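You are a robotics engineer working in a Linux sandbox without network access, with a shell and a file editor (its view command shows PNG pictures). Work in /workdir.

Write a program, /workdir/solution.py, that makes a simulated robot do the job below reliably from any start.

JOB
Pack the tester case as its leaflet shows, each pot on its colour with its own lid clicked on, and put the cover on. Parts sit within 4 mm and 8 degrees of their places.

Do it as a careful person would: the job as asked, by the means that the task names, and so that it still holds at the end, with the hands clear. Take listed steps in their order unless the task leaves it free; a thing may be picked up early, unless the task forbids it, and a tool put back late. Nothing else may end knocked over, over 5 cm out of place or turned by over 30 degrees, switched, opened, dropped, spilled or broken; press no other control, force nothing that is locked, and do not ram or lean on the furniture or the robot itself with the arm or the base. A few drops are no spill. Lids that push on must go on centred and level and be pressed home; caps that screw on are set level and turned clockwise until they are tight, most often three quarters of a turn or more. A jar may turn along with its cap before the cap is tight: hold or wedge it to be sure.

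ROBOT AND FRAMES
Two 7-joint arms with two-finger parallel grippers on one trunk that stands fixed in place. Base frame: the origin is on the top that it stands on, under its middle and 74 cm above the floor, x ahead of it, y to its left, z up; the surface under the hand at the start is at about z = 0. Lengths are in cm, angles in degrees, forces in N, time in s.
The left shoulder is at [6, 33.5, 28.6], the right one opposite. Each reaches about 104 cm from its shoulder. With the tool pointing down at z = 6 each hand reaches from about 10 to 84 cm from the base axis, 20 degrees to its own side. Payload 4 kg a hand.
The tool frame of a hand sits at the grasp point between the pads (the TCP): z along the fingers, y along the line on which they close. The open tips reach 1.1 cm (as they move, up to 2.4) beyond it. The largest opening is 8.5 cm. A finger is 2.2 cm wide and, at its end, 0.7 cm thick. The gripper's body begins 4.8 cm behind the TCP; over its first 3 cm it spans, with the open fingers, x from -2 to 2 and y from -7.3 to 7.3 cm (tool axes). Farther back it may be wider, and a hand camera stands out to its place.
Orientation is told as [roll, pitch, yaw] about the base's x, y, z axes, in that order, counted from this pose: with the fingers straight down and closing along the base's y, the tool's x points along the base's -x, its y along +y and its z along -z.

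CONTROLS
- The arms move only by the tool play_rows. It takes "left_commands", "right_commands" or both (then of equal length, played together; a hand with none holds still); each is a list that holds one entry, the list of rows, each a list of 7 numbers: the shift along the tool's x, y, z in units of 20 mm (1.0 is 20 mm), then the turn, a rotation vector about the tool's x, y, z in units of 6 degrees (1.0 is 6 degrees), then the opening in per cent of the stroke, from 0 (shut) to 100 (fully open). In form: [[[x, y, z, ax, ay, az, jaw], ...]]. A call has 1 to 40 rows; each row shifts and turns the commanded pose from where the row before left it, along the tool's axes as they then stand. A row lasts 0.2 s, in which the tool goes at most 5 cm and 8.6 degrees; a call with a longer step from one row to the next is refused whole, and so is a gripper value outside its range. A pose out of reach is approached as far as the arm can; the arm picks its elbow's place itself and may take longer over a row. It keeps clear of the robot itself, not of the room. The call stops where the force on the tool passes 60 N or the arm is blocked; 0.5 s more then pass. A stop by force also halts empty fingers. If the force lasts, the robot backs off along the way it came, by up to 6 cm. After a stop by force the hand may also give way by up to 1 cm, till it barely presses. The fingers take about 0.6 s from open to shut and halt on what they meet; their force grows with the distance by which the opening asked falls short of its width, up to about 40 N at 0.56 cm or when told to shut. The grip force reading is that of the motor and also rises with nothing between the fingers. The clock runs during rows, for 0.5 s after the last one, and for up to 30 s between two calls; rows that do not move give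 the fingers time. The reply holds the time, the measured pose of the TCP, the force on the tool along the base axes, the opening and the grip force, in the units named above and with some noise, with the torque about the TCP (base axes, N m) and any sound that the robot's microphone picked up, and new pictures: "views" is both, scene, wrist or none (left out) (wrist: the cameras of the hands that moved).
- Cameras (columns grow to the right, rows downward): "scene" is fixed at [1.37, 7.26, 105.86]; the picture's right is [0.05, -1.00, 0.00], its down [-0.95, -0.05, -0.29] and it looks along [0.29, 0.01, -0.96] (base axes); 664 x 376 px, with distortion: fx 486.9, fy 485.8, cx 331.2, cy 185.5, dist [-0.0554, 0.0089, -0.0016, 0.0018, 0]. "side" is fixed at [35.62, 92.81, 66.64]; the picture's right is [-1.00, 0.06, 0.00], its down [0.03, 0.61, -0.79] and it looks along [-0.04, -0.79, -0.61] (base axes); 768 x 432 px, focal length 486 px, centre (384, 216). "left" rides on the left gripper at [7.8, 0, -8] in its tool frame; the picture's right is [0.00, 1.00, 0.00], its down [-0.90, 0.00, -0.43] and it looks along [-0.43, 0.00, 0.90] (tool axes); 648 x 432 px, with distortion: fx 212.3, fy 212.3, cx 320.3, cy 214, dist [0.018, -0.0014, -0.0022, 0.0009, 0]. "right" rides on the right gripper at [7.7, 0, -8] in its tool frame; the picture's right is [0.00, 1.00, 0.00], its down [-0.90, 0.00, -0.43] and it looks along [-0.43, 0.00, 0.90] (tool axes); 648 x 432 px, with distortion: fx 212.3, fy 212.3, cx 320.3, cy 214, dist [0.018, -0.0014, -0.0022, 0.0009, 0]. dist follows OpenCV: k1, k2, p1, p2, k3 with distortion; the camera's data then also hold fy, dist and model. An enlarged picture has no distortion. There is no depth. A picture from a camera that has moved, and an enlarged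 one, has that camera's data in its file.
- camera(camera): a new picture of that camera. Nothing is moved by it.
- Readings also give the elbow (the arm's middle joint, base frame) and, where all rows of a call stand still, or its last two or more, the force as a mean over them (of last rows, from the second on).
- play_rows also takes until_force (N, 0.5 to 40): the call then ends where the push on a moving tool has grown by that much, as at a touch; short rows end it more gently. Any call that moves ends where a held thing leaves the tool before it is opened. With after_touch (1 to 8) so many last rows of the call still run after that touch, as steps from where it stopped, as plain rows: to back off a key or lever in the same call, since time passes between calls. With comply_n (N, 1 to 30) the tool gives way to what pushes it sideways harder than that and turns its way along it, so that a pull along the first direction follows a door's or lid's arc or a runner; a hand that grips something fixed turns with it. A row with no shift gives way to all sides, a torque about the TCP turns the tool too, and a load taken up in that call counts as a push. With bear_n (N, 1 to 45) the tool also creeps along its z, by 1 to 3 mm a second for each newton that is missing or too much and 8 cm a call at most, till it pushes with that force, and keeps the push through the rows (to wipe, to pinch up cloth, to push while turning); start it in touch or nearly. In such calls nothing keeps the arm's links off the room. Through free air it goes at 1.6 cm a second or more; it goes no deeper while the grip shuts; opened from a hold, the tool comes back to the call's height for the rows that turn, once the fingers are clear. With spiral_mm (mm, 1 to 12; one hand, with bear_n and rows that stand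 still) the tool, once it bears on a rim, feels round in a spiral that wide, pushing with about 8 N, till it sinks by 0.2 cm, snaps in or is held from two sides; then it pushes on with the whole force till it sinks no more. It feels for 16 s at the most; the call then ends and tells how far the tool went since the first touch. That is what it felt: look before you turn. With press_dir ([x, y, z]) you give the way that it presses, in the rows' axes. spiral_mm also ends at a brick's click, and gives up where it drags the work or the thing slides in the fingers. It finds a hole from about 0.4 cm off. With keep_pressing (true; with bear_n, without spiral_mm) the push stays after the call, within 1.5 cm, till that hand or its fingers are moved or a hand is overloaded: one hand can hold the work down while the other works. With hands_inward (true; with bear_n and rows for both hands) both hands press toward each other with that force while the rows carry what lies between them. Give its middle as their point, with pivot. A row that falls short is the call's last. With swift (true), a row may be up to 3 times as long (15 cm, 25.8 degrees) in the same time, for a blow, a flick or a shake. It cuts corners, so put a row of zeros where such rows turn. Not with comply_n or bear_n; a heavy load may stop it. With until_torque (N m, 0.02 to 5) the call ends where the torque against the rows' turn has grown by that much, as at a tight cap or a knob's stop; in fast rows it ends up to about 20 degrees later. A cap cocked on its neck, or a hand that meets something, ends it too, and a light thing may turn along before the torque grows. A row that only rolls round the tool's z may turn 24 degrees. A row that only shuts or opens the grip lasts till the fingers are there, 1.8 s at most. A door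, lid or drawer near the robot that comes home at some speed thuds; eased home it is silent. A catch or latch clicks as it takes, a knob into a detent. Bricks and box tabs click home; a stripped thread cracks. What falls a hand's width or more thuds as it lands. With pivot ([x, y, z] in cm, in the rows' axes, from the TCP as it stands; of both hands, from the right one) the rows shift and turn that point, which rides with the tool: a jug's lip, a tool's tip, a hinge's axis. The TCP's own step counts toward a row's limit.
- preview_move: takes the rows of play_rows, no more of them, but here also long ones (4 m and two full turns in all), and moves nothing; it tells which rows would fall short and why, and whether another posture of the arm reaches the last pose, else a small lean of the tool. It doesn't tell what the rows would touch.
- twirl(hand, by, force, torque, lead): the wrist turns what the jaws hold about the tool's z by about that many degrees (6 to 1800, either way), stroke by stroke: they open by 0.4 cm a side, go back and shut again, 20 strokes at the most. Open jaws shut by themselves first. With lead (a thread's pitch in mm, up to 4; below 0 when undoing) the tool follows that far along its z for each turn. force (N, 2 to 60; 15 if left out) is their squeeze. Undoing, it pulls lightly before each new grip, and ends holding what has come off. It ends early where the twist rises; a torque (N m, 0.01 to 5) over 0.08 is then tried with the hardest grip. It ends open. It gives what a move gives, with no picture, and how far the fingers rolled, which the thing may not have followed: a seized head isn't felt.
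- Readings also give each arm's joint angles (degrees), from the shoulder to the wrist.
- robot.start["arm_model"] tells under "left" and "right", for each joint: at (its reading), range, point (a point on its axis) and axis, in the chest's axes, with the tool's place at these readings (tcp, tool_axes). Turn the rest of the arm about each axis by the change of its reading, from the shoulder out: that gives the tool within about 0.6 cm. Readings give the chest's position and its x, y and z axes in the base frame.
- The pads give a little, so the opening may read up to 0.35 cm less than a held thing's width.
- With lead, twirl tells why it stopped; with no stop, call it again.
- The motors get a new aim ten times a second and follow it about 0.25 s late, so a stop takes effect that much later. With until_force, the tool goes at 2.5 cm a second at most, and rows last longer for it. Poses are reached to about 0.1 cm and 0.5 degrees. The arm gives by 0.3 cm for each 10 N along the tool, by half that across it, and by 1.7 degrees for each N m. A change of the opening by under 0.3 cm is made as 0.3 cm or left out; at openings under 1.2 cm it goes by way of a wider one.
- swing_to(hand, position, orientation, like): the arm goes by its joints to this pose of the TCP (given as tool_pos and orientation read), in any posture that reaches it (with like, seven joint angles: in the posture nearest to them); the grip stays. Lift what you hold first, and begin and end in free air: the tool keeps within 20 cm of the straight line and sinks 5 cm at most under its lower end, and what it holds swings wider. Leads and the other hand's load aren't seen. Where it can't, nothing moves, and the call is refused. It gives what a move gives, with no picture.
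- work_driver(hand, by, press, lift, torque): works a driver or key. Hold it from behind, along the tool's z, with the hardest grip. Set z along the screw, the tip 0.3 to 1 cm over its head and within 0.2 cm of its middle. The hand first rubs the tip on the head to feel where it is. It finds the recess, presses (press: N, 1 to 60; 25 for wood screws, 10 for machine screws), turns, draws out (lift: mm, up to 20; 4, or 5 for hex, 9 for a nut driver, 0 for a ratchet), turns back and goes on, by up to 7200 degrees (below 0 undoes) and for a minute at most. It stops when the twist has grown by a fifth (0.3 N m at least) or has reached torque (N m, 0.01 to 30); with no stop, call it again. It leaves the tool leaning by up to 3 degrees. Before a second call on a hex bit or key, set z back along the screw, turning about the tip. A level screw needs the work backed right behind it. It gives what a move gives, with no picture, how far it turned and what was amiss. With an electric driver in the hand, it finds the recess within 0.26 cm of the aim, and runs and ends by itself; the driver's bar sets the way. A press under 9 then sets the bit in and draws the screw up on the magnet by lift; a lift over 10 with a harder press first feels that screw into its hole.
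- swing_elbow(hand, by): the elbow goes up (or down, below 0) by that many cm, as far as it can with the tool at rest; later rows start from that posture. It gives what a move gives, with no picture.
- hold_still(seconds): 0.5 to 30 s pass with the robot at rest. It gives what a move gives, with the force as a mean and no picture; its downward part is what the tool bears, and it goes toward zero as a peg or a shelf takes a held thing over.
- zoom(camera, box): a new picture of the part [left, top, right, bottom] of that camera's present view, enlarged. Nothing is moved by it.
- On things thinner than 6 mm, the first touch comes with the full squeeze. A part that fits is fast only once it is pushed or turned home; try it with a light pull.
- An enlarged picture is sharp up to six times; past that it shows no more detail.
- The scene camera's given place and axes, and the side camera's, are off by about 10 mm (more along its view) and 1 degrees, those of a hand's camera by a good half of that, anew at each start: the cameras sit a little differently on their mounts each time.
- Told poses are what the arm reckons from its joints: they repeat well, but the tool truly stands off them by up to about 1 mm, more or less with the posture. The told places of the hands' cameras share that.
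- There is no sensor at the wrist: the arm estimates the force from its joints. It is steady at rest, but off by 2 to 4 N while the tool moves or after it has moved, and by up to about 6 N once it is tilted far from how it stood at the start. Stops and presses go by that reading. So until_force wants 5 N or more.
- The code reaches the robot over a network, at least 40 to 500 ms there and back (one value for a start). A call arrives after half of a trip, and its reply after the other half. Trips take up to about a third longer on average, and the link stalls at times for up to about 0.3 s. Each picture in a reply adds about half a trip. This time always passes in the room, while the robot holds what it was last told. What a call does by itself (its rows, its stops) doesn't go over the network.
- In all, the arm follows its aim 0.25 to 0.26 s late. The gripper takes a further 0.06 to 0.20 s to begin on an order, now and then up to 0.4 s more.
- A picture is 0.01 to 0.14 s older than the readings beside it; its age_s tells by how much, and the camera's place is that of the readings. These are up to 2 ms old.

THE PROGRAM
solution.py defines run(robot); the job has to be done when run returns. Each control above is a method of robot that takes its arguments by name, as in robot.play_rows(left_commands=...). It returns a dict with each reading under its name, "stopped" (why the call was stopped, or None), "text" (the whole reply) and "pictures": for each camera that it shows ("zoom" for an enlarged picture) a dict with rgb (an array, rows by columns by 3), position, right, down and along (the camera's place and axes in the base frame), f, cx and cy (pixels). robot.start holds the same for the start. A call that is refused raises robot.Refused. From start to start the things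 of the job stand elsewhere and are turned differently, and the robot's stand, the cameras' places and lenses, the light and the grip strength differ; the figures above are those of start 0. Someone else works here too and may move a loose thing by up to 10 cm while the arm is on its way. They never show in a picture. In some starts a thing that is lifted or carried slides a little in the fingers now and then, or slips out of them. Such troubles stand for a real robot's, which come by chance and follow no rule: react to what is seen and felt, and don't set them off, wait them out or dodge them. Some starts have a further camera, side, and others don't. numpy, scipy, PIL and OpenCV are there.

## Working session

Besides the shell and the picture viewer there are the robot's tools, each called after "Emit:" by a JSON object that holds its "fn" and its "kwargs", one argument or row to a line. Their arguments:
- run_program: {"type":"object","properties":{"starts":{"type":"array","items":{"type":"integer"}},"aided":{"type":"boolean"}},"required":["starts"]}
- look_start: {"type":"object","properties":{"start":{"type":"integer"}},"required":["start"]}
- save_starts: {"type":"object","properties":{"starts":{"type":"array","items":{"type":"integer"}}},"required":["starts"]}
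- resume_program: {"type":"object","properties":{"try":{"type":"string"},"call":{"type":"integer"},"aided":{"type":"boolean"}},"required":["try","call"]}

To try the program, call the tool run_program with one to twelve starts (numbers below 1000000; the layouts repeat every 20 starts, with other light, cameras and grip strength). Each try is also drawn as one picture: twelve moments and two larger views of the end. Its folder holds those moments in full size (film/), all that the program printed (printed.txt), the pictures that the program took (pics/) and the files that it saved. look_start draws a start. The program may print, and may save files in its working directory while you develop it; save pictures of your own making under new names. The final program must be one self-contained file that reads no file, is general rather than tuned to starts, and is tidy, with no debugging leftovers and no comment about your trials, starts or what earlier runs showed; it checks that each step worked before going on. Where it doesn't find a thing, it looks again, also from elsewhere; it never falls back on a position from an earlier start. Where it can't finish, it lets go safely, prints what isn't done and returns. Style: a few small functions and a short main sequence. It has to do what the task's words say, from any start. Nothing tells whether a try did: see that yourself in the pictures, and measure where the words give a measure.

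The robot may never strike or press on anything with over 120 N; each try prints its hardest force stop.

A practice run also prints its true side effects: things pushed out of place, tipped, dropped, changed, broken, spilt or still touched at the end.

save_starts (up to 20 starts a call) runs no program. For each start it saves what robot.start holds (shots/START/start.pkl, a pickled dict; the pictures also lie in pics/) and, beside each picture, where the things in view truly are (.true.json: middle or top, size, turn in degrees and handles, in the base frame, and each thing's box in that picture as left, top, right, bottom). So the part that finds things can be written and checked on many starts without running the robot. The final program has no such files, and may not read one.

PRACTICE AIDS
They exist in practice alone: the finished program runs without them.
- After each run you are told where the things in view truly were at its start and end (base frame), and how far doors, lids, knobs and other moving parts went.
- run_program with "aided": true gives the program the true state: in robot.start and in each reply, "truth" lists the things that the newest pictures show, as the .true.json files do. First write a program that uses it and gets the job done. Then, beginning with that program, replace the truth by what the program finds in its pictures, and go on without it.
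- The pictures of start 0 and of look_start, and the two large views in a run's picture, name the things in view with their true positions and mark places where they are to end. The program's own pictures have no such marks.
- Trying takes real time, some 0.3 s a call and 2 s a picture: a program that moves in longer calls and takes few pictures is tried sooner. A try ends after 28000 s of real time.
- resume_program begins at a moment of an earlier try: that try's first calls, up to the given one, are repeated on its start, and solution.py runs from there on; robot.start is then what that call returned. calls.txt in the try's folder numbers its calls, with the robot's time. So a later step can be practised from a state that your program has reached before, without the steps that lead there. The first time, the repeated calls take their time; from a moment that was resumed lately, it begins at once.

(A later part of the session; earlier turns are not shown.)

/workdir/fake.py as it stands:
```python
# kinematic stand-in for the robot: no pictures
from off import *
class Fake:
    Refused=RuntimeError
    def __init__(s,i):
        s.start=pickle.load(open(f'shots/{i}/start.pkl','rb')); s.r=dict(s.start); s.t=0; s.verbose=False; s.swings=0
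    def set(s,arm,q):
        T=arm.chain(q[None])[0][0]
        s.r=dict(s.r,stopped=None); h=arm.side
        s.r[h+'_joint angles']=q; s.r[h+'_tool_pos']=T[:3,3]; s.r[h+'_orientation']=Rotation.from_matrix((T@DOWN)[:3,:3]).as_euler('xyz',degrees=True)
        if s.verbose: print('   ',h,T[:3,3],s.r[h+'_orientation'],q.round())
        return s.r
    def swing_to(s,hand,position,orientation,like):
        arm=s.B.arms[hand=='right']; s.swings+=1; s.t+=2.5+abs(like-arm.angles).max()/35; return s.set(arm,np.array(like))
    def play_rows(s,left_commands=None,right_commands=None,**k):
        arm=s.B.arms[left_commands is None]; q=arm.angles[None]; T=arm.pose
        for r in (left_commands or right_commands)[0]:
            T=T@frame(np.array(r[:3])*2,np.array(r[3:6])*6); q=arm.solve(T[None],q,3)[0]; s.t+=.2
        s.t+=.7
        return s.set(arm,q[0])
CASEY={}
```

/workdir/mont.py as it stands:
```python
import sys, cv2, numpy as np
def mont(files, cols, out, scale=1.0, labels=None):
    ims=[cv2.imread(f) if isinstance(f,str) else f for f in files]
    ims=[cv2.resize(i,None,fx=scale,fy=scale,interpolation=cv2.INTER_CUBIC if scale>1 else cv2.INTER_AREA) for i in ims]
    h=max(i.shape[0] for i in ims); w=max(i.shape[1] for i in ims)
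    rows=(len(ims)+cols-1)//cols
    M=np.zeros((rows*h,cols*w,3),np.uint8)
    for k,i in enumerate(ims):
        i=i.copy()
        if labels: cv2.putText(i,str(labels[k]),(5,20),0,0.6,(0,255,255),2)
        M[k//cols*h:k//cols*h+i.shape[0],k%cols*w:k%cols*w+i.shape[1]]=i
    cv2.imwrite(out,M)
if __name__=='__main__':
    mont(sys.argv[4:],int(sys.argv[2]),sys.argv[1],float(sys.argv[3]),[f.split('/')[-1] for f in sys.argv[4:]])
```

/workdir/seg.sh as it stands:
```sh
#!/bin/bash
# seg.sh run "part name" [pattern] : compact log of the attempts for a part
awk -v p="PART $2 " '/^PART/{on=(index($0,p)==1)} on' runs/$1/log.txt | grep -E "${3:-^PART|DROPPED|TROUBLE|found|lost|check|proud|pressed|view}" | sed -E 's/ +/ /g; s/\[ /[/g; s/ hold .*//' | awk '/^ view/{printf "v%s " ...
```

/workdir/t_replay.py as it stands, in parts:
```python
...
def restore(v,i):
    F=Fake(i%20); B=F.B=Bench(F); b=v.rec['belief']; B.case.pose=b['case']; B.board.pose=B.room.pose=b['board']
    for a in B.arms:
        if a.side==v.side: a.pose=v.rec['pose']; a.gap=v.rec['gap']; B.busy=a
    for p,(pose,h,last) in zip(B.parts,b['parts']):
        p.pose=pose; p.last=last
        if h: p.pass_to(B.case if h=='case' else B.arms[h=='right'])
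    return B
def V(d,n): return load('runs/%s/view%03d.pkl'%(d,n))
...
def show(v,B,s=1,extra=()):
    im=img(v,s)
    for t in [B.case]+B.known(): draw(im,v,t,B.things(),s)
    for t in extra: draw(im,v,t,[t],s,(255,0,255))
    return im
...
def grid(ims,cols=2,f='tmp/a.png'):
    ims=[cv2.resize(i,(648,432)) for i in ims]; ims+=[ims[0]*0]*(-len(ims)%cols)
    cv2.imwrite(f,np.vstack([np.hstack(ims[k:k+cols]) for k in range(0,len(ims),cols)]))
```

View /workdir/tmp/a.png

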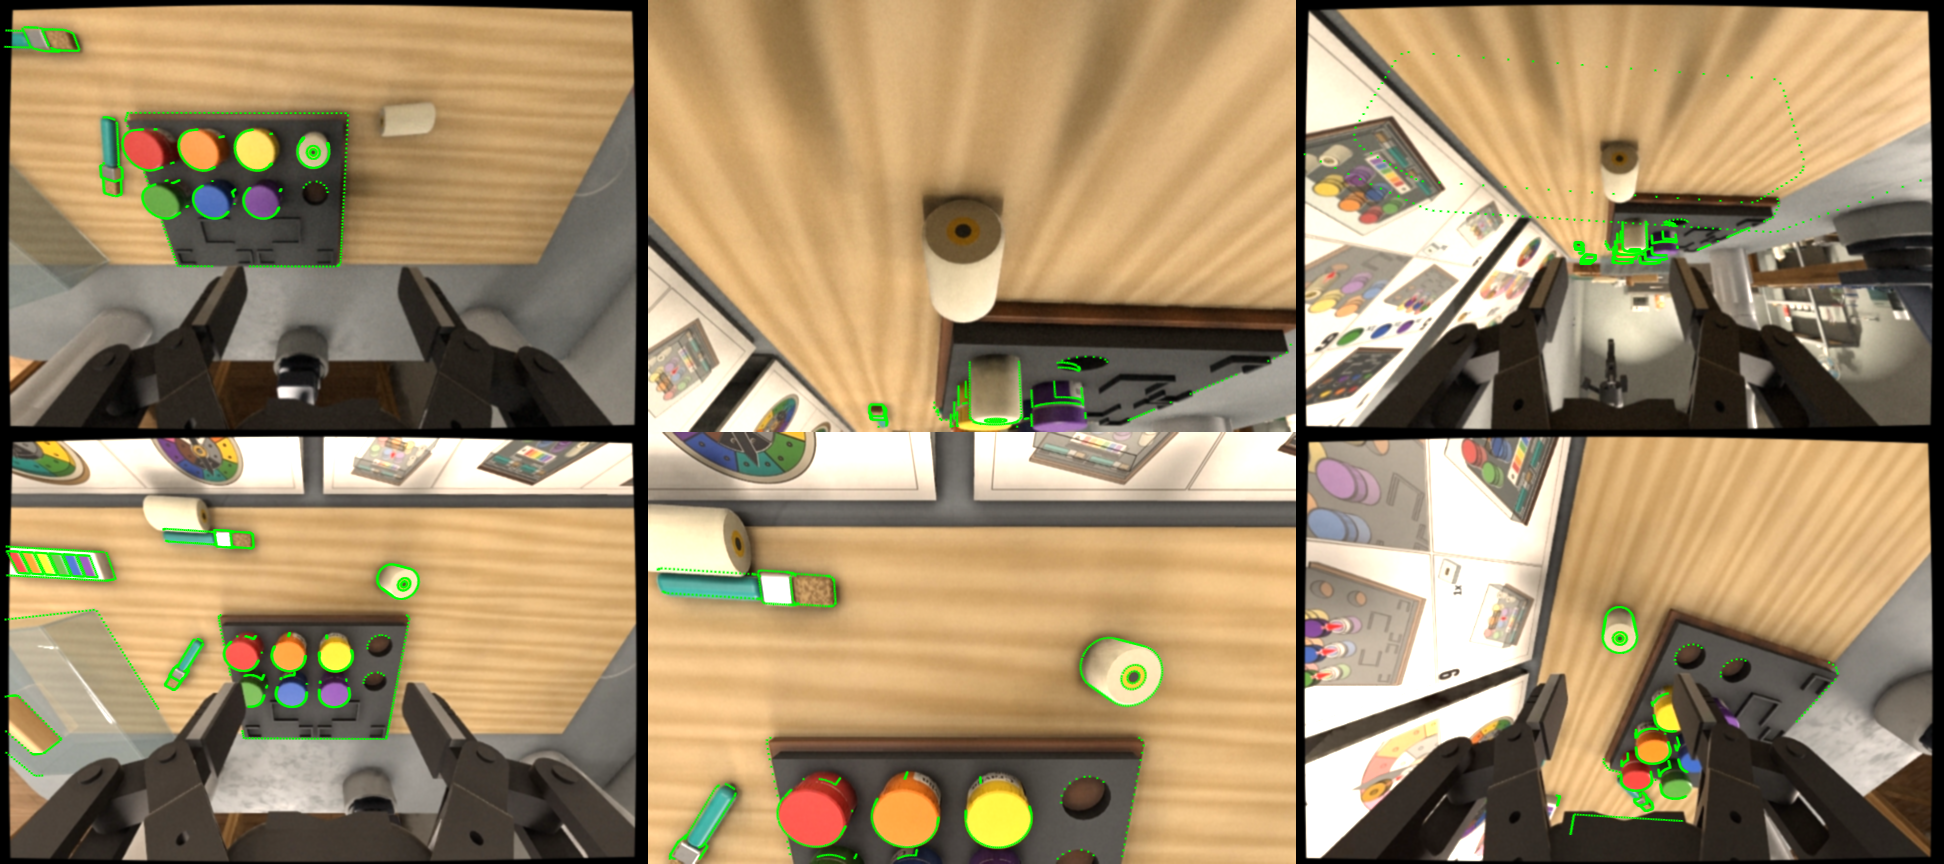

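```bash
cd /workdir && echo "== 40 blue lid"; ./seg.sh 019_start40 "blue lid" | head -14; echo "== 40 swatch"; ./seg.sh 019_start40 "swatch book" | head -30; echo "== 40 brush";  ./seg.sh 019_start40 "brush" "^PART|DROPPED|TROUBLE|found|lost|view" | head -40 | tail -24;  echo "== 42 brush"; ./seg.sh 019_start42 "brush" | grep -A7 DROPPED; grep -c " lost " runs/01[789]*/log.txt | tr '\n' ' '
```

```text
== 40 blue lid
PART blue lid 0 [49.55 16.58 1.5 0. 0. 81.19]
v112  found blue lid 1.72 [49.6 16.55 1.56] tilt 0.0 moved 0.08 
DROPPED blue lid d 6.5 v 3.9 [0.03 3.05 8.32 -0.21 -0.07 -0.28]
TROUBLE injected slip
PART blue lid 1 None
v113 v114  found blue lid 1.81 [35.32 15.92 5.62] tilt 131.0 moved 5.14 
 found roller 1.22 [44.93 1.83 3.42] tilt 0.0 moved 0.05 TRUE-err [-0.07 -0.07 0.02] tilt 0/0
v115  found purple pot 1.41 [32.97 12.62 4.1 ] tilt 4.0 moved 0.20 TRUE-err [-0.13 -0.08 0.2 ] tilt 4/0
v116 v117 v118 v119  proud 0.06
v120  found blue pot 1.48 [33.09 18.1 4.04] tilt 1.0 moved 0.08 TRUE-err [-0.11 0. 0.14] tilt 1/0
v121 v122 v123 v124  proud 0.07
TROUBLE no grip gets at it
PART blue lid 2 [35.73 15.4 4.15 169.65 -59.75 -6.43]
v137  found purple pot 1.45 [33.08 12.69 4.03] tilt 3.0 moved 0.13 TRUE-err [-0.12 -0.11 0.13] tilt 3/0
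== 40 swatch
PART swatch book 0 [44.92 46.02 1.6 0. 0. 143.58]
v268  found swatch book 1.76 [44.96 46.12 1.6 ] tilt 0.0 moved 0.11 TRUE-err [-0.04 0.02 -0. ] tilt 0/0
DROPPED swatch book d 14.1 v 2.3 [-1.17 9.38 8.4 0.16 -0.16 90.19]
TROUBLE injected slip
PART swatch book 1 None
v269 v270  found blue lid 1.85 [36.1 14.78 4.31] tilt 177.0 moved 0.28 
 found swatch book 1.29 [33.01 32.12 3.65] tilt 10.0 moved 9.46 TRUE-err [-0.39 0.72 -2.15] tilt 10/47
v271 v272 TROUBLE it is no longer there
PART swatch book 2 None
v273 v274  found swatch book 1.33 [33.4 32.08 3.63] tilt 4.0 moved 0.40 TRUE-err [0. 0.68 -2.17] tilt 4/47
v275 v276 TROUBLE it is no longer there
PART swatch book 3 None
v277 v278 v279 v280 v281 v282 v283 v284 v285 v286 v287 v288  found swatch book 1.38 [32.1 32.37 1.83] tilt 6.0 moved 2.25 TRUE-err [-1.3 0.97 -3.97] tilt 6/47
v289  lost swatch book
 found cover 1.58 [27.5 45. 4.83] tilt 1.0 moved 0.30 TRUE-err [-0. 0. -0.17] tilt 1/0
DROPPED cover d 2.8 v 2.2 [-2.7 35.03 11.86 -0.26 -0.11 94.08]
TROUBLE injected slip
PART swatch book 4 None
v290 v291  found swatch book 1.67 [35.31 34.29 1.6 ] tilt 0.0 moved 3.75 TRUE-err [-0.09 -0.01 -0. ] tilt 0/0
 found cover 1.57 [23.24 47.08 4.87] tilt 2.0 moved 10.65 TRUE-err [0.04 -0.02 0.07] tilt 2/3
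v292  found cover 1.59 [23.18 47.14 4.68] tilt 3.0 moved 0.21 TRUE-err [-0.02 0.04 -0.12] tilt 3/3
DROPPED cover d 2.7 v 1.2 [-8.5 32.38 11.79 -0.2 0.07 -85.72]
TROUBLE injected slip
PART swatch book 5 [35.31 34.29 1.6 0. 0. 70.52]
v293  found swatch book 1.76 [35.28 34.31 1.6 ] tilt 0.0 moved 0.03 TRUE-err [-0.12 0.01 -0. ] tilt 0/0
v294 v295 v296 v297  proud -0.02
v298  check swatch book 1.82 0.99 [-3.76 0.07 3.98 -0.05 -0.01 90.21] [-3.63 0. 4. ] [0.87 55.05 0.99]
== 40 brush
DROPPED brush d 5.5 v 3.0 [-8.14 -5.61 8.19 0.41 0.07 -90.06]
TROUBLE injected slip
PART brush 1 None
v317 v318  found brush 1.51 [33.13 12.95 4.29] tilt 7.0 moved 11.14 TRUE-err [0.03 -0.05 0.39] tilt 7/0
v319  found roller 1.45 [32.78 6.59 4.58] tilt 0.0 moved 0.11 TRUE-err [-0.02 -0.01 0.18] tilt 0/0
v320 v321 v322 v323 TROUBLE no grip gets at it
PART brush 2 None
v330 v331  found brush 1.48 [32.93 13.17 4. ] tilt 5.0 moved 0.41 TRUE-err [-0.17 0.17 0.1 ] tilt 5/0
v332  found roller 1.45 [32.5 6.53 4.58] tilt 0.0 moved 0.21 TRUE-err [-0.2 -0.07 0.18] tilt 0/0
v333 v334 v335 v336 TROUBLE no grip gets at it
PART brush 3 None
v343 v344  found brush 1.6 [32.89 12.87 3.93] tilt 1.0 moved 0.31 TRUE-err [-0.11 -0.13 0.03] tilt 1/0
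v345  found roller 1.53 [32.51 6.55 4.54] tilt 0.0 moved 0.13 TRUE-err [-0.09 -0.05 0.14] tilt 0/0
v346 v347 v348 v349 TROUBLE no grip gets at it
PART brush 4 None
v356 v357  found brush 1.47 [32.85 12.9 3.95] tilt 1.0 moved 0.05 TRUE-err [-0.15 -0.1 0.05] tilt 1/0
v358  found roller 1.2 [32.56 6.54 4.55] tilt 0.0 moved 0.16 TRUE-err [-0.04 -0.06 0.15] tilt 0/0
v359  found roller 1.36 [32.41 6.93 4.55] tilt 6.0 moved 0.41 TRUE-err [-0.19 0.33 0.15] tilt 6/0
v360 v361 v362 v363 TROUBLE no grip gets at it
PART brush 5 None
v370 v371  found brush 1.48 [32.83 12.97 4.07] tilt 3.0 moved 0.14 TRUE-err [-0.17 -0.03 0.17] tilt 3/0
v372  found roller 1.48 [32.45 6.47 4.54] tilt 0.0 moved 0.18 TRUE-err [-0.05 -0.03 0.14] tilt 0/0
v373 v374 v375 v376 TROUBLE no grip gets at it
PART brush 6 None
== 42 brush
DROPPED brush d 4.5 v 1.3 [-6.95 -3.72 8.35 -0.08 0.08 -89.81]
TROUBLE injected slip
PART brush 1 None
v189 v190 v191 v192  found brush 1.2 [45.79 21.9 1.51] tilt 0.0 moved 0.22 TRUE-err [0.09 0.1 0.01] tilt 0/0
v193 v194  found brush 1.43 [20.79 12.58 4.02] tilt 3.0 moved 7.42 TRUE-err [-0.91 1.48 -1.28] tilt 3/0
TROUBLE no grip gets at it
PART brush 2 None
v195 v196  found brush 1.67 [21.63 11.16 4.3 ] tilt 3.0 moved 1.67 TRUE-err [-0.07 0.06 -1. ] tilt 3/0
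runs/017_start23/log.txt:7 runs/017_start27/log.txt:0 runs/017_start35/log.txt:0 runs/017_start38/log.txt:1 runs/017_start39/log.txt:0 runs/017_start46/log.txt:0 runs/018_start28/log.txt:0 runs/018_start29/log.txt:0 runs/018_start30/log.txt:0 runs/018_start36/log.txt:0 runs/018_start58/log.txt:0 runs/018_start59/log.txt:0 runs/019_start33/log.txt:3 runs/019_start34/log.txt:6 runs/019_start37/log.txt:4 runs/019_start40/log.txt:2 runs/019_start41/log.txt:1 runs/019_start42/log.txt:1 
```

```bash
cd /workdir && python -c "
from t_replay import *
ims=[]
for d,n in (('019_start40',114),('019_start40',270),('019_start40',272),('019_start40',318),('019_start42',194),('019_start42',196)):
    v=V(d,n); ims.append(img(v))
grid(ims,3)"; ./seg.sh 019_start33 "orange pot" | head -24; grep -B3 "no free way" runs/019_*/log.txt | grep -v view | cut -c1-170 | head -40
```

```text
PART orange pot 0 [15.63 6.66 2.01 0. 0. 105.75]
v30  found orange pot 1.31 [15.59 6.63 2.03] tilt 0.0 moved 0.06 TRUE-err [-0.01 -0.17 0.03] tilt 0/0
DROPPED orange pot d 17.2 v 1.4 [-6.3 -3.3 9.9 -0.13 0.07 -60.28]
TROUBLE injected slip
PART orange pot 1 None
v31 v32 v33 v34 v35 v36 v37 v38 v39 v40 v41 v42 v43 v44  lost purple pot
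v45 v46  found purple pot 1.41 [22.42 -19.93 2.72] tilt 3.0 moved 0.67 TRUE-err [0.52 -0.23 -0.18] tilt 3/0
v47 v48  found orange pot 1.07 [17.61 12.77 1.63] tilt 89.0 moved 11.40 TRUE-err [0.21 0.47 -0.17] tilt 89/90
v49  found orange pot 1.01 [17.37 12.28 1.79] tilt 92.0 moved 0.57 TRUE-err [-0.03 -0.02 -0.01] tilt 88/90
v50 v51 v52 v53  proud 0.14
PART orange pot 2 [25.23 -2.7 2.84 55.65 72.97 -35.07]
v54  found orange pot 1.12 [24.94 -2.84 2.65] tilt 90.0 moved 0.37 TRUE-err [-0.16 -0.04 -0.05] tilt 90/90
 REFUSED swing_to {'hand': 'right', 'position': [38.573832013564726, 16.260828669804276, 15.225958146634035], 'orientation': [0.162023863020
 REFUSED swing_to {'hand': 'right', 'position': [38.573832013564726, 16.260828669804248, 11.72608034502932], 'orientation': [0.1620238638912
 REFUSED swing_to {'hand': 'right', 'position': [38.573832013564726, 16.260828669804248, 11.72608034502932], 'orientation': [0.1620238638912
 REFUSED swing_to {'hand': 'right', 'position': [38.573832013564726, 16.260828669804248, 11.72608034502932], 'orientation': [0.1620238638912
TROUBLE the right hand has no free way
 REFUSED swing_to {'hand': 'right', 'position': [26.839907694506103, -3.1499248868688383, 11.726088098542604], 'orientation': [0.16202386389
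 REFUSED swing_to {'hand': 'right', 'position': [26.839907694506103, -3.1499248868688383, 11.726088098542604], 'orientation': [0.16202386389
 REFUSED swing_to {'hand': 'right', 'position': [26.839907694506103, -3.1499248868688383, 11.726088098542604], 'orientation': [0.16202386389
 REFUSED swing_to {'hand': 'right', 'position': [26.839907694506103, -3.1499248868688383, 11.726088098542604], 'orientation': [0.16202386389
v55 v56 v57 v58  proud 0.07
PART orange pot 3 None
v59 v60  lost yellow pot
runs/019_start33/log.txt-   REFUSED swing_to {'hand': 'right', 'position': [38.573832013564726, 16.260828669804248, 11.72608034502932], 'orientation': [0.1620238638912954
runs/019_start33/log.txt-   REFUSED swing_to {'hand': 'right', 'position': [38.573832013564726, 16.260828669804248, 11.72608034502932], 'orientation': [0.1620238638912954
runs/019_start33/log.txt-   REFUSED swing_to {'hand': 'right', 'position': [38.573832013564726, 16.260828669804248, 11.72608034502932], 'orientation': [0.1620238638912954
runs/019_start33/log.txt:TROUBLE the right hand has no free way
--
runs/019_start33/log.txt-   REFUSED swing_to {'hand': 'right', 'position': [38.547350632405355, 16.26802300130587, 11.649287030338542], 'orientation': [0.2399100814492836
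runs/019_start33/log.txt-   REFUSED swing_to {'hand': 'right', 'position': [38.547350632405355, 16.26802300130587, 11.649287030338542], 'orientation': [0.2399100814492836
runs/019_start33/log.txt-   REFUSED swing_to {'hand': 'right', 'position': [38.547350632405355, 16.26802300130587, 11.649287030338542], 'orientation': [0.2399100814492836
runs/019_start33/log.txt:TROUBLE the right hand has no free way
--
runs/019_start33/log.txt-   REFUSED swing_to {'hand': 'right', 'position': [24.06335866403564, -12.672205354072762, 10.801249658979998], 'orientation': [0.325291598741178
runs/019_start33/log.txt-   REFUSED swing_to {'hand': 'right', 'position': [24.06335866403564, -12.672205354072762, 10.801249658979998], 'orientation': [0.325291598741178
runs/019_start33/log.txt-   REFUSED swing_to {'hand': 'right', 'position': [24.06335866403564, -12.672205354072762, 10.801249658979998], 'orientation': [0.325291598741178
runs/019_start33/log.txt:TROUBLE the right hand has no free way
--
runs/019_start33/log.txt-   REFUSED swing_to {'hand': 'left', 'position': [37.718937759365915, 22.61656174401361, 10.72214519683805], 'orientation': [0.1743811646773535, 
runs/019_start33/log.txt-   REFUSED swing_to {'hand': 'left', 'position': [37.718937759365915, 22.61656174401361, 10.72214519683805], 'orientation': [0.1743811646773535, 
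runs/019_start33/log.txt-   REFUSED swing_to {'hand': 'left', 'position': [37.718937759365915, 22.61656174401361, 10.72214519683805], 'orientation': [0.1743811646773535, 
runs/019_start33/log.txt:TROUBLE the left hand has no free way
--
runs/019_start34/log.txt-   REFUSED swing_to {'hand': 'left', 'position': [38.30023692419594, 13.35403296367322, 12.145236381347374], 'orientation': [0.11469421717668729,
runs/019_start34/log.txt-   REFUSED swing_to {'hand': 'left', 'position': [38.30023692419594, 13.35403296367322, 12.145236381347374], 'orientation': [0.11469421717668729,
runs/019_start34/log.txt-   REFUSED swing_to {'hand': 'left', 'position': [38.30023692419594, 13.35403296367322, 12.145236381347374], 'orientation': [0.11469421717668729,
runs/019_start34/log.txt:TROUBLE the left hand has no free way
--
runs/019_start41/log.txt-   REFUSED swing_to {'hand': 'left', 'position': [32.56432386490028, 17.22913045961763, 12.039363507520932], 'orientation': [-0.155571144257527, 
runs/019_start41/log.txt-   REFUSED swing_to {'hand': 'left', 'position': [32.56432386490028, 17.22913045961763, 12.039363507520932], 'orientation': [-0.155571144257527, 
runs/019_start41/log.txt-   REFUSED swing_to {'hand': 'left', 'position': [32.56432386490028, 17.22913045961763, 12.039363507520932], 'orientation': [-0.155571144257527, 
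runs/019_start41/log.txt:TROUBLE the left hand has no free way
```

View /workdir/tmp/a.png

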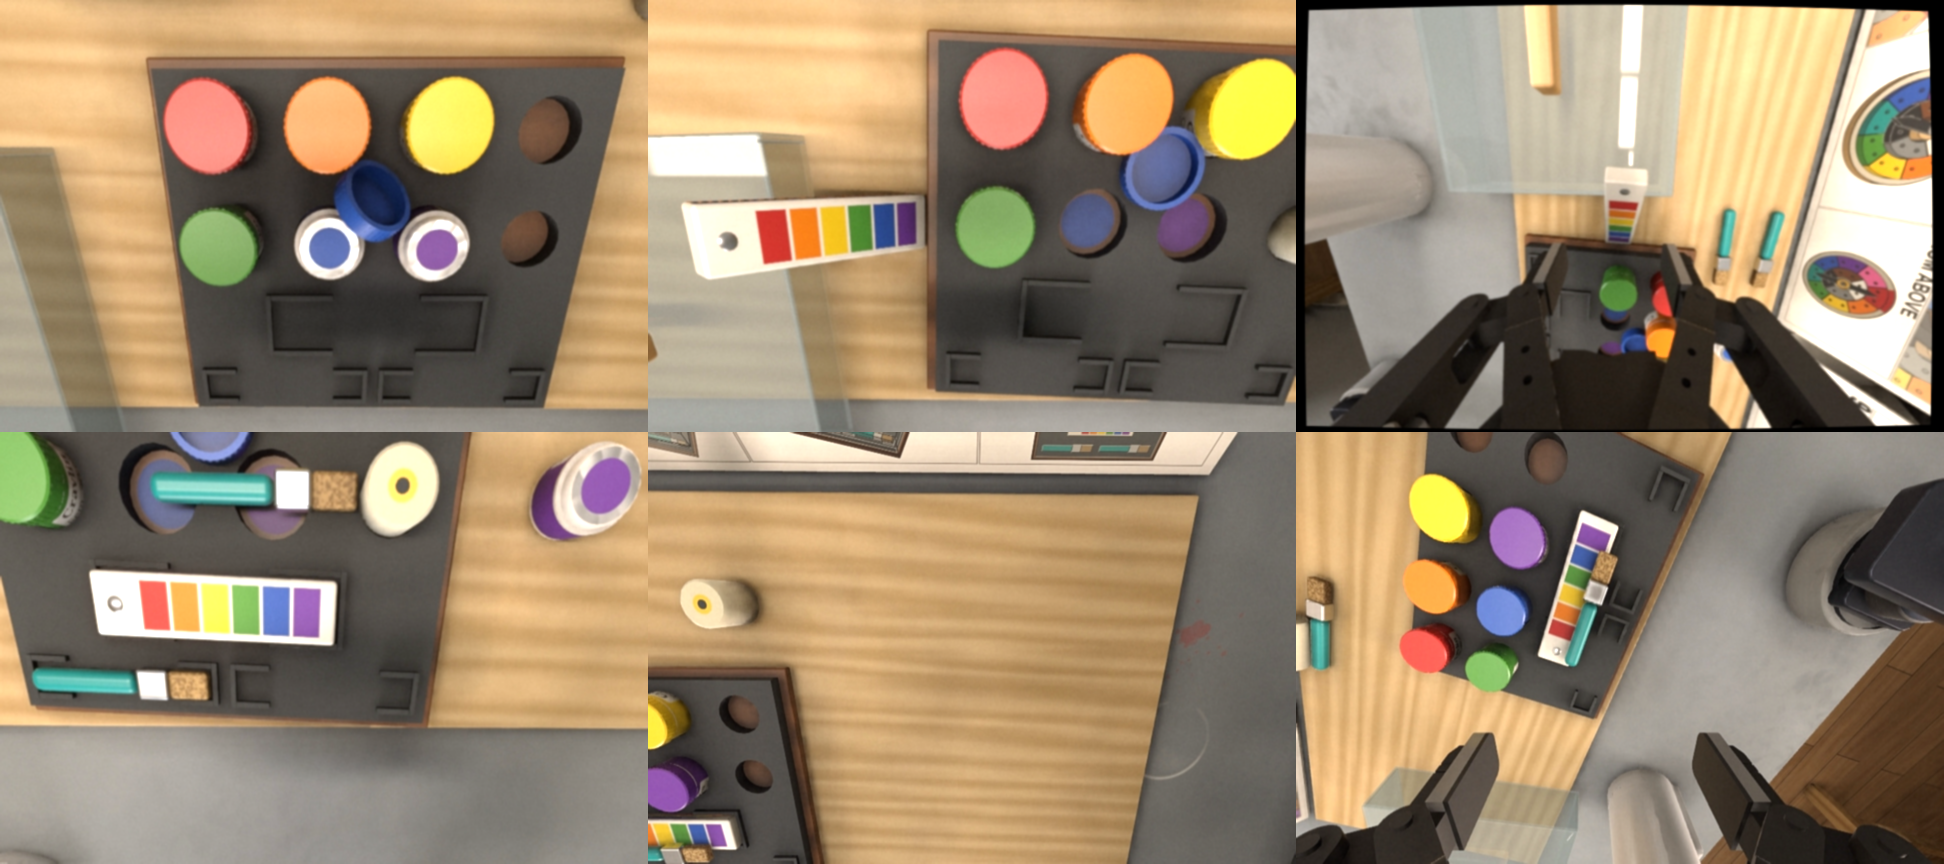

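```bash
cd /workdir && grep -h REFUSED runs/01[6-9]_*/log.txt | sed -E "s/.*\} //" | cut -c1-260 | sort | uniq -c | sort -rn | head; grep -c REFUSED runs/01[6-9]_*/log.txt | grep -v ":0"; sed -n '/^PART red pot 0/,/^PART red pot 1/p' runs/019_start34/log.txt | sed -E 's/([0-9]\.[0-9])[0-9]+/\1/g' | cut -c1-230
```

```text
     40 it found no way there; nothing moved
runs/019_start33/log.txt:28
runs/019_start34/log.txt:4
runs/019_start41/log.txt:8
PART red pot 0 [ 23.1 -35.2    2.9   0.0   0.0 149.1]
  [52] 120.5 swing l n=0  [37.8, -19.4, 19.4] [8.4, -7.7, -158.9] F [0.2, -0.2, -1.2] gap 8.5  
  [53] 123.5 swing l n=0  [23.8, -34.4, 14.1] [0.0, -15.0, -135.9] F [0.8, -1.5, -1.5] gap 8.5  
  [54] 124.4 play_ l n=2  [24.0, -34.4, 14.1] [0.0, -15.0, -135.9] F [0.9, -1.5, -1.3] gap 6.6  
  view 21 red pot f=394
   found red pot 1.3 [ 23.0 -35.0   2.9] tilt 1.0 moved 0.1 TRUE-err [-0.0  0.1  0.0] tilt 1/0
   look 0.4s missing []
  [56] 126.5 play_ l n=2  [23.8, -34.2, 14.2] [-0.4, -15.8, -128.4] F [-1.1, -1.9, 0.4] gap 5.0  
  [57] 130.7 play_ l n=8 {'until_force': 8} [23.2, -34.8, 5.3] [-0.2, -15.3, -128.6] F [0.7, -1.1, -1.3] gap 5.0  
  [58] 132.1 play_ l n=1  [23.3, -34.8, 5.3] [-0.2, -15.3, -128.6] F [0.7, -1.2, -1.6] gap 3.6  
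  [59] 133.6 play_ l n=4  [23.3, -34.8, 15.6] [-0.2, -15.3, -128.6] F [0.9, -1.2, -0.6] gap 3.6  
   REFUSED swing_to {'hand': 'left', 'position': [38.3, 13.3, 15.6], 'orientation': [0.1, -14.8, 60.1], 'like': [58.1, 23.2, 20.4, 111.7, 8.9, 49.2, 74.6]} it found no way there; nothing moved
   REFUSED swing_to {'hand': 'left', 'position': [38.3, 13.3, 12.1], 'orientation': [0.1, -14.8, 60.1], 'like': [57.6, 27.1, 20.0, 114.2, 8.3, 42.9, 74.0]} it found no way there; nothing moved
   REFUSED swing_to {'hand': 'left', 'position': [38.3, 13.3, 12.1], 'orientation': [0.1, -14.8, 60.1], 'like': [57.6, 27.1, 20.0, 114.2, 8.3, 42.9, 74.0]} it found no way there; nothing moved
   REFUSED swing_to {'hand': 'left', 'position': [38.3, 13.3, 12.1], 'orientation': [0.1, -14.8, 60.1], 'like': [57.6, 27.1, 20.0, 114.2, 8.3, 42.9, 74.0]} it found no way there; nothing moved
TROUBLE the left hand has no free way
  [60] 135.9 swing l n=0  [25.4, -28.4, 12.2] [0.3, -14.9, -128.7] F [-0.4, 0.7, 0.2] gap 3.6  
  [61] 136.8 play_ l n=2  [25.4, -28.3, 12.0] [0.2, -14.9, -128.6] F [-1.0, 0.7, 0.4] gap 3.6  
  [62] 138.9 play_ l n=5  [23.5, -41.9, 12.0] [-0.1, -15.1, -128.6] F [1.1, 0.1, -0.2] gap 3.6  
  [63] 143.5 swing l n=0  [31.2, -20.3, 12.1] [-0.2, -14.8, -98.7] F [0.3, 0.3, -1.8] gap 3.6  
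  [64] 144.5 play_ l n=2  [31.2, -20.2, 12.1] [0.5, -15.0, -98.9] F [0.9, 0.4, -1.6] gap 3.6  
  view 22 red pot f=212
  view 23 red pot f=723
   sight  [-0.0  0.0  0.0] [-0.  0.  0.] [ 0.8 77.1  0.4] TRUE-err [-0.0  0.0  0.  ] tilt 1/1
  [67] 148.4 play_ l n=5 {'until_force': 8} [31.2, -20.1, 7.4] [0.1, -15.2, -98.2] F [-1.5, -0.3, -0.6] gap 3.6  
  view 24 red pot f=212
  view 25 red pot f=730
   sight  [-0.0 -0.0  0.0] [ 0. -0.  0.] [ 0.9 77.2  0.4] TRUE-err [ 0.   -0.0  0.0] tilt 0/0
  [70] 152.4 play_ l n=14 {'until_force': 6} [31.3, -20.2, 5.3] [-0.1, -14.8, -98.2] F [-0.8, 0.9, 0.7] gap 3.6 stopped in row 14 (left hand): the force on the tool changed by as much as was asked; the commanded pose now lies on t
   proud 0.0 hold [   0.2   -0.0    2.4  135.5 -102.6  -17.6] [ 0.9 77.2  0.4] case [31.6  5.3  0.    0.    0.    0.0] [  0.8 109.7   0.9]
  [71] 153.9 play_ l n=1  [31.3, -20.1, 5.3] [-0.1, -14.8, -98.2] F [-0.6, 0.0, -0.1] gap 4.0  
  [72] 155.3 play_ l n=4  [31.3, -19.3, 14.2] [-0.1, -14.8, -98.2] F [-0.9, -1.5, -0.1] gap 4.0  
PART red pot 1 None
```

```bash
cd /workdir && sed -n 52,62p runs/019_start34/calls.txt | cut -c1-260; ls runs/019_start34 | grep -v "^view" ; grep -B1 REFUSED runs/019_*/log.txt | grep -v "^--" | sed -E 's/([0-9]\.[0-9])[0-9]+/\1/g; s/runs.019_start//; s/.log.txt//; s/REFUSED swing_to//; s/ it found.*//; s/.(hand|position|orientation|like).: //g; s/ F \[.*//' | uniq | cut -c1-150 | head -50
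```

```text
52 120.5 s swing_to
53 123.5 s swing_to
54 124.4 s play_rows
55 124.5 s zoom
56 126.5 s play_rows
57 130.7 s play_rows
58 132.1 s play_rows
59 133.6 s play_rows
60 135.9 s swing_to
61 136.8 s play_rows
62 138.9 s play_rows
calls.txt
film
film.png
log.txt
pics
printed.txt
solution.py
33-  [187] 472.1 play_ r n=4  [26.2, -4.2, 14.7] [17.3, -28.6, 111.7]
33:    {'right', [38.5, 16.2, 15.2], [0.1, 59.9, -89.9], [69.2, 52.9, 52.4, 118.1, -116.6, 84.2, 140.4]}
33:    {'right', [38.5, 16.2, 11.7], [0.1, 59.9, -89.9], [67.8, 57.8, 50.0, 118.1, -120.3, 86.0, 143.9]}
33-TROUBLE the right hand has no free way
33:    {'right', [26.8, -3.1, 11.7], [0.1, 59.9, -15.9], [19.4, 54.8, -10.0, 91.6, -29.9, 83.3, 152.6]}
33-  [250] 631.0 play_ r n=4  [26.7, -3.8, 14.7] [0.1, -29.8, 161.1]
33:    {'right', [38.5, 16.2, 15.1], [0.2, 60.0, -89.9], [69.2, 53.2, 52.4, 118.3, -116.9, 84.5, 140.6]}
33:    {'right', [38.5, 16.2, 11.6], [0.2, 60.0, -89.9], [67.8, 58.0, 50.0, 118.3, -120.6, 86.3, 144.0]}
33-TROUBLE the right hand has no free way
33:    {'right', [26.7, -3.2, 11.6], [0.2, 60.0, -18.9], [18.0, 54.2, -10.0, 93.9, -31.5, 81.3, 152.9]}
33-  [609] 1490.3 play_ r n=2  [33.4, 16.3, 10.7] [0.9, 47.6, -159.3]
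33:    {'right', [24.0, -12.6, 10.8], [0.3, -44.8, -60.2], [93.6, 40.0, 20.0, 116.4, 20.5, 60.1, 29.6]}
33-TROUBLE the right hand has no free way
33:    {'right', [24.0, -12.6, 10.8], [0.3, -44.8, -60.2], [93.6, 40.0, 20.0, 116.4, 20.5, 60.1, 29.6]}
33-  [706] 1692.6 play_ l n=4  [33.1, -3.8, 14.3] [0.1, 44.9, -159.9]
33:    {'left', [37.7, 22.6, 14.2], [0.1, -45.0, 44.8], [49.0, 29.0, -11.4, 131.5, 63.2, 57.3, 21.6]}
33:    {'left', [37.7, 22.6, 10.7], [0.1, -45.0, 44.8], [50.2, 35.1, -10.0, 132.7, 68.4, 54.3, 13.5]}
34-  [59] 133.6 play_ l n=4  [23.3, -34.8, 15.6] [-0.2, -15.3, -128.6]
34:    {'left', [38.3, 13.3, 15.6], [0.1, -14.8, 60.1], [58.1, 23.2, 20.4, 111.7, 8.9, 49.2, 74.6]}
34:    {'left', [38.3, 13.3, 12.1], [0.1, -14.8, 60.1], [57.6, 27.1, 20.0, 114.2, 8.3, 42.9, 74.0]}
41-  [174] 412.2 play_ l n=4  [33.3, -6.1, 14.2] [-0.1, -44.8, 6.1]
41:    {'left', [32.5, 17.2, 15.5], [-0.1, 45.0, -120.2], [80.3, 32.3, 20.2, 118.2, 31.3, 60.6, -143.3]}
41:    {'left', [32.5, 17.2, 12.0], [-0.1, 45.0, -120.2], [80.0, 37.2, 20.0, 119.4, 31.5, 55.1, -146.1]}
41-  [250] 572.6 play_ l n=3  [32.3, -3.7, 15.3] [1.4, -28.6, 45.0]
41:    {'left', [31.4, -3.2, 14.3], [-5.8, 60.9, -163.6], [82.3, 48.9, -10.6, 101.8, 61.5, 81.2, -152.1]}
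41:    {'left', [31.4, -3.2, 10.8], [-5.8, 60.9, -163.6], [82.7, 53.1, -10.0, 101.7, 62.7, 79.0, -155.6]}
```

```bash
cd /workdir && echo "== 37 orange pot"; ./seg.sh 019_start37 "orange pot" | head -16; echo "== 41 purple pot"; ./seg.sh 019_start41 "purple pot" "^PART|DROPPED|TROUBLE|found|lost|view|sight" | head -16; echo "== 41 cover";  ./seg.sh 019_start41 "cover" | head; echo "== 41 brush"; ./seg.sh 019_start41 brush "^PART|DROPPED|TROUBLE|found|lost|view|sight" | grep -B7 -A3 "no room"; for s in 33 34 37 40 41 42; do grep -B3 " lost " runs/019_start$s/log.txt | grep -E "view|lost" | tr -s ' \n' ' ' | sed -E 's/view ([0-9]+) [a-z ]+ f=([0-9]+)/v\1:\2/g' ; echo; done
```

```text
== 37 orange pot
PART orange pot 0 [18.6 -2.09 2.32 21.86 -5.72 -155.17]
v27  found orange pot 1.4 [18.68 -2.2 2.49] tilt 17.0 moved 0.22 TRUE-err [-0.02 -0.1 0.09] tilt 17/16
DROPPED orange pot d 6.2 v 1.5 [3.97 1.1 9.84 -0.17 0.04 -120.24]
TROUBLE injected slip
PART orange pot 1 None
v28 v29 v30 v31 v32 v33 v34 v35 v36 v37 v38 v39 v40 v41 v42 v43  lost blue pot
v44 v45  lost yellow pot
 found blue pot 1.39 [32.88 -4.9 2.89] tilt 0.0 moved 0.32 TRUE-err [0.18 -0. -0.01] tilt 0/0
TROUBLE it is not to be seen
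PART orange pot 2 None
v46 v47 v48 v49 v50 v51  found yellow pot 1.08 [7.85 -21.73 2. ] tilt 0.0 moved 0.22 TRUE-err [-0.15 -0.13 -0. ] tilt 0/0
v52 v53 v54 v55 v56 v57 v58 v59 v60 v61 v62 v63 TROUBLE it is not to be seen
PART orange pot 3 None
v64 v65  found orange pot 0.91 [35.27 13.34 4.52] tilt 22.0 moved 6.08 TRUE-err [-1.13 -0.36 -0.58] tilt 22/90
v66  found orange pot 0.99 [36.18 13.6 4.93] tilt 90.0 moved 1.02 TRUE-err [-0.22 -0.1 -0.17] tilt 90/90
v67 v68 v69 v70  proud -0.05
== 41 purple pot
PART purple pot 0 [12.59 17.42 1.99 -0. -0. -143.42]
v64  found purple pot 1.49 [12.71 17.21 2.03] tilt 0.0 moved 0.25 TRUE-err [0.01 0.01 0.03] tilt 0/0
DROPPED purple pot d 5.7 v 3.0 [1.66 -2.75 9.77 0.21 -0.11 89.91]
TROUBLE injected slip
PART purple pot 1 None
v65 v66  found purple pot 1.22 [23.35 18.59 4.5 ] tilt 13.0 moved 12.76 TRUE-err [-1.15 0.39 -1.2 ] tilt 13/18
v67  found purple pot 1.15 [23.63 18.23 4.67] tilt 11.0 moved 0.48 TRUE-err [-0.87 0.03 -1.03] tilt 11/18
v68 v69  sight SLID [-0.78 0.05 -0.03] [-2. 8. -0.] [0.5 62.24 0.17] TRUE-err [1.07 1.22 -0.89] tilt 9/16
TROUBLE it cannot be made out in the fingers
v70 v71  sight SLID [0.07 -0.02 -0.07] [3. 5. -0.] [0.62 59.36 0.13] TRUE-err [1.11 1.23 -0.56] tilt 6/8
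v72 v73  sight [0.14 0.08 -0.04] [-4. 0. -1.] [0.57 58.56 0.13] TRUE-err [1.09 1.25 -0.34] tilt 3/3
 REFUSED swing_to {'hand': 'left', 'position': [31.454282249890525, -3.279023513865649, 14.397657098206437], 'orientation': [-5.860641768664
 REFUSED swing_to {'hand': 'left', 'position': [31.45428224989051, -3.27902351386566, 10.89765709820643], 'orientation': [-5.860641768691932
 REFUSED swing_to {'hand': 'left', 'position': [31.45428224989051, -3.27902351386566, 10.89765709820643], 'orientation': [-5.860641768691932
 REFUSED swing_to {'hand': 'left', 'position': [31.45428224989051, -3.27902351386566, 10.89765709820643], 'orientation': [-5.860641768691932
v74 v75  sight [-0.01 -0.08 0.01] [2. -0. -0.] [0.64 57.14 -0.12] TRUE-err [-1.65 -0.37 -0.37] tilt 2/3
== 41 cover
PART cover 0 [3.8 60.15 4.1 -0. -0. -122.73]
v202  found cover 1.36 [23.94 17.05 6.44] tilt 1.0 moved 47.63 TRUE-err [-3.96 -32.95 1.44] tilt 1/0
v203  found cover 1.11 [1.86 59.3 4.11] tilt 0.0 moved 47.73 TRUE-err [-26.04 9.3 -0.89] tilt 0/0
v204 v205 TROUBLE it is no longer there
PART cover 1 None
v206 v207 v208 v209 v210 v211  found cover 1.07 [1.92 56.33 4.1 ] tilt 0.0 moved 2.98 TRUE-err [-25.98 6.33 -0.9 ] tilt 0/0
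v212  found cover 1.09 [32.39 41.46 5.57] tilt 3.0 moved 33.94 TRUE-err [4.49 -8.54 0.57] tilt 3/0
v213 v214 TROUBLE it is no longer there
PART cover 2 None
v215 v216  found cover 1.43 [27.93 49.9 5.09] tilt 0.0 moved 9.56 TRUE-err [0.03 -0.1 0.09] tilt 0/0
== 41 brush
v186  found brush 1.37 [45.77 26.64 1.51] tilt 0.0 moved 0.19 TRUE-err [0.07 -0.16 0.01] tilt 0/0
DROPPED brush d 11.1 v 1.2 [-4.5 2.65 8.31 0.39 -0.39 -89.63]
TROUBLE injected slip
PART brush 1 None
v187 v188  found brush 1.52 [28.97 22.81 4.22] tilt 4.0 moved 6.66 TRUE-err [-0.13 0.21 -0.78] tilt 4/15
v189  found brush 1.59 [29.13 22.03 4.24] tilt 8.0 moved 0.80 TRUE-err [0.03 -0.57 -0.76] tilt 8/15
v190 v191  sight SLID [0.67 0.13 -0.79] [0. -1. 0.] [0.69 59.8 0.63] TRUE-err [0.12 -0.28 0.09] tilt 1/11
TROUBLE the fingers have no room there
PART brush 2 None
v192 v193  found brush 1.63 [24.21 10.08 4.05] tilt 3.0 moved 1.38 TRUE-err [0.01 -0.02 -0.05] tilt 3/4
v194  found brush 1.57 [24.22 10.15 4.03] tilt 3.0 moved 0.08 TRUE-err [0.02 0.05 -0.07] tilt 3/4
 v43:212 v44:415 lost purple pot v59:212 v60:257 lost yellow pot v71:212 v72:258 lost purple pot 
 v144:212 v145:429 lost cover v156:212 lost swatch book v157:212 v158:274 lost cover v161:212 v162:272 lost cover v165:212 v166:431 lost cover v233:218 lost roller 
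 v42:212 v43:279 lost blue pot v44:212 v45:292 lost yellow pot v143:646 lost roller v228:212 v229:439 lost green lid 
 v102:510 lost roller v289:228 lost swatch book 
 v51:434 lost roller 
 v210:212 v211:420 lost brush 
```

```bash
cd /workdir && python -c "
from t_replay import *
ims=[]
for d,n in (('019_start37',29),('019_start37',66),('019_start41',67),('019_start41',69),('019_start41',188),('019_start41',191),('019_start33',32),('019_start33',49),('019_start37',43)):
    v=V(d,n); ims.append(show(v,restore(v,int(d[-2:]))))
grid(ims,3)"; grep -E "(found|lost) cover" runs/019_start41/log.txt | cut -c1-140
```

```text
   found cover 1.31 [27.92 49.81  5.41] tilt 3.0  TRUE-err [ 0.02 -0.19  0.41] tilt 3/0
   found cover 1.36 [23.94 17.05  6.44] tilt 1.0 moved 47.63 TRUE-err [ -3.96 -32.95   1.44] tilt 1/0
   found cover 1.11 [ 1.86 59.3   4.11] tilt 0.0 moved 47.73 TRUE-err [-26.04   9.3   -0.89] tilt 0/0
   found cover 1.07 [ 1.92 56.33  4.1 ] tilt 0.0 moved 2.98 TRUE-err [-25.98   6.33  -0.9 ] tilt 0/0
   found cover 1.09 [32.39 41.46  5.57] tilt 3.0 moved 33.94 TRUE-err [ 4.49 -8.54  0.57] tilt 3/0
   found cover 1.43 [27.93 49.9   5.09] tilt 0.0 moved 9.56 TRUE-err [ 0.03 -0.1   0.09] tilt 0/0
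   found cover 1.54 [27.91 49.88  4.88] tilt 1.0 moved 0.21 TRUE-err [ 0.01 -0.12 -0.12] tilt 1/0
```

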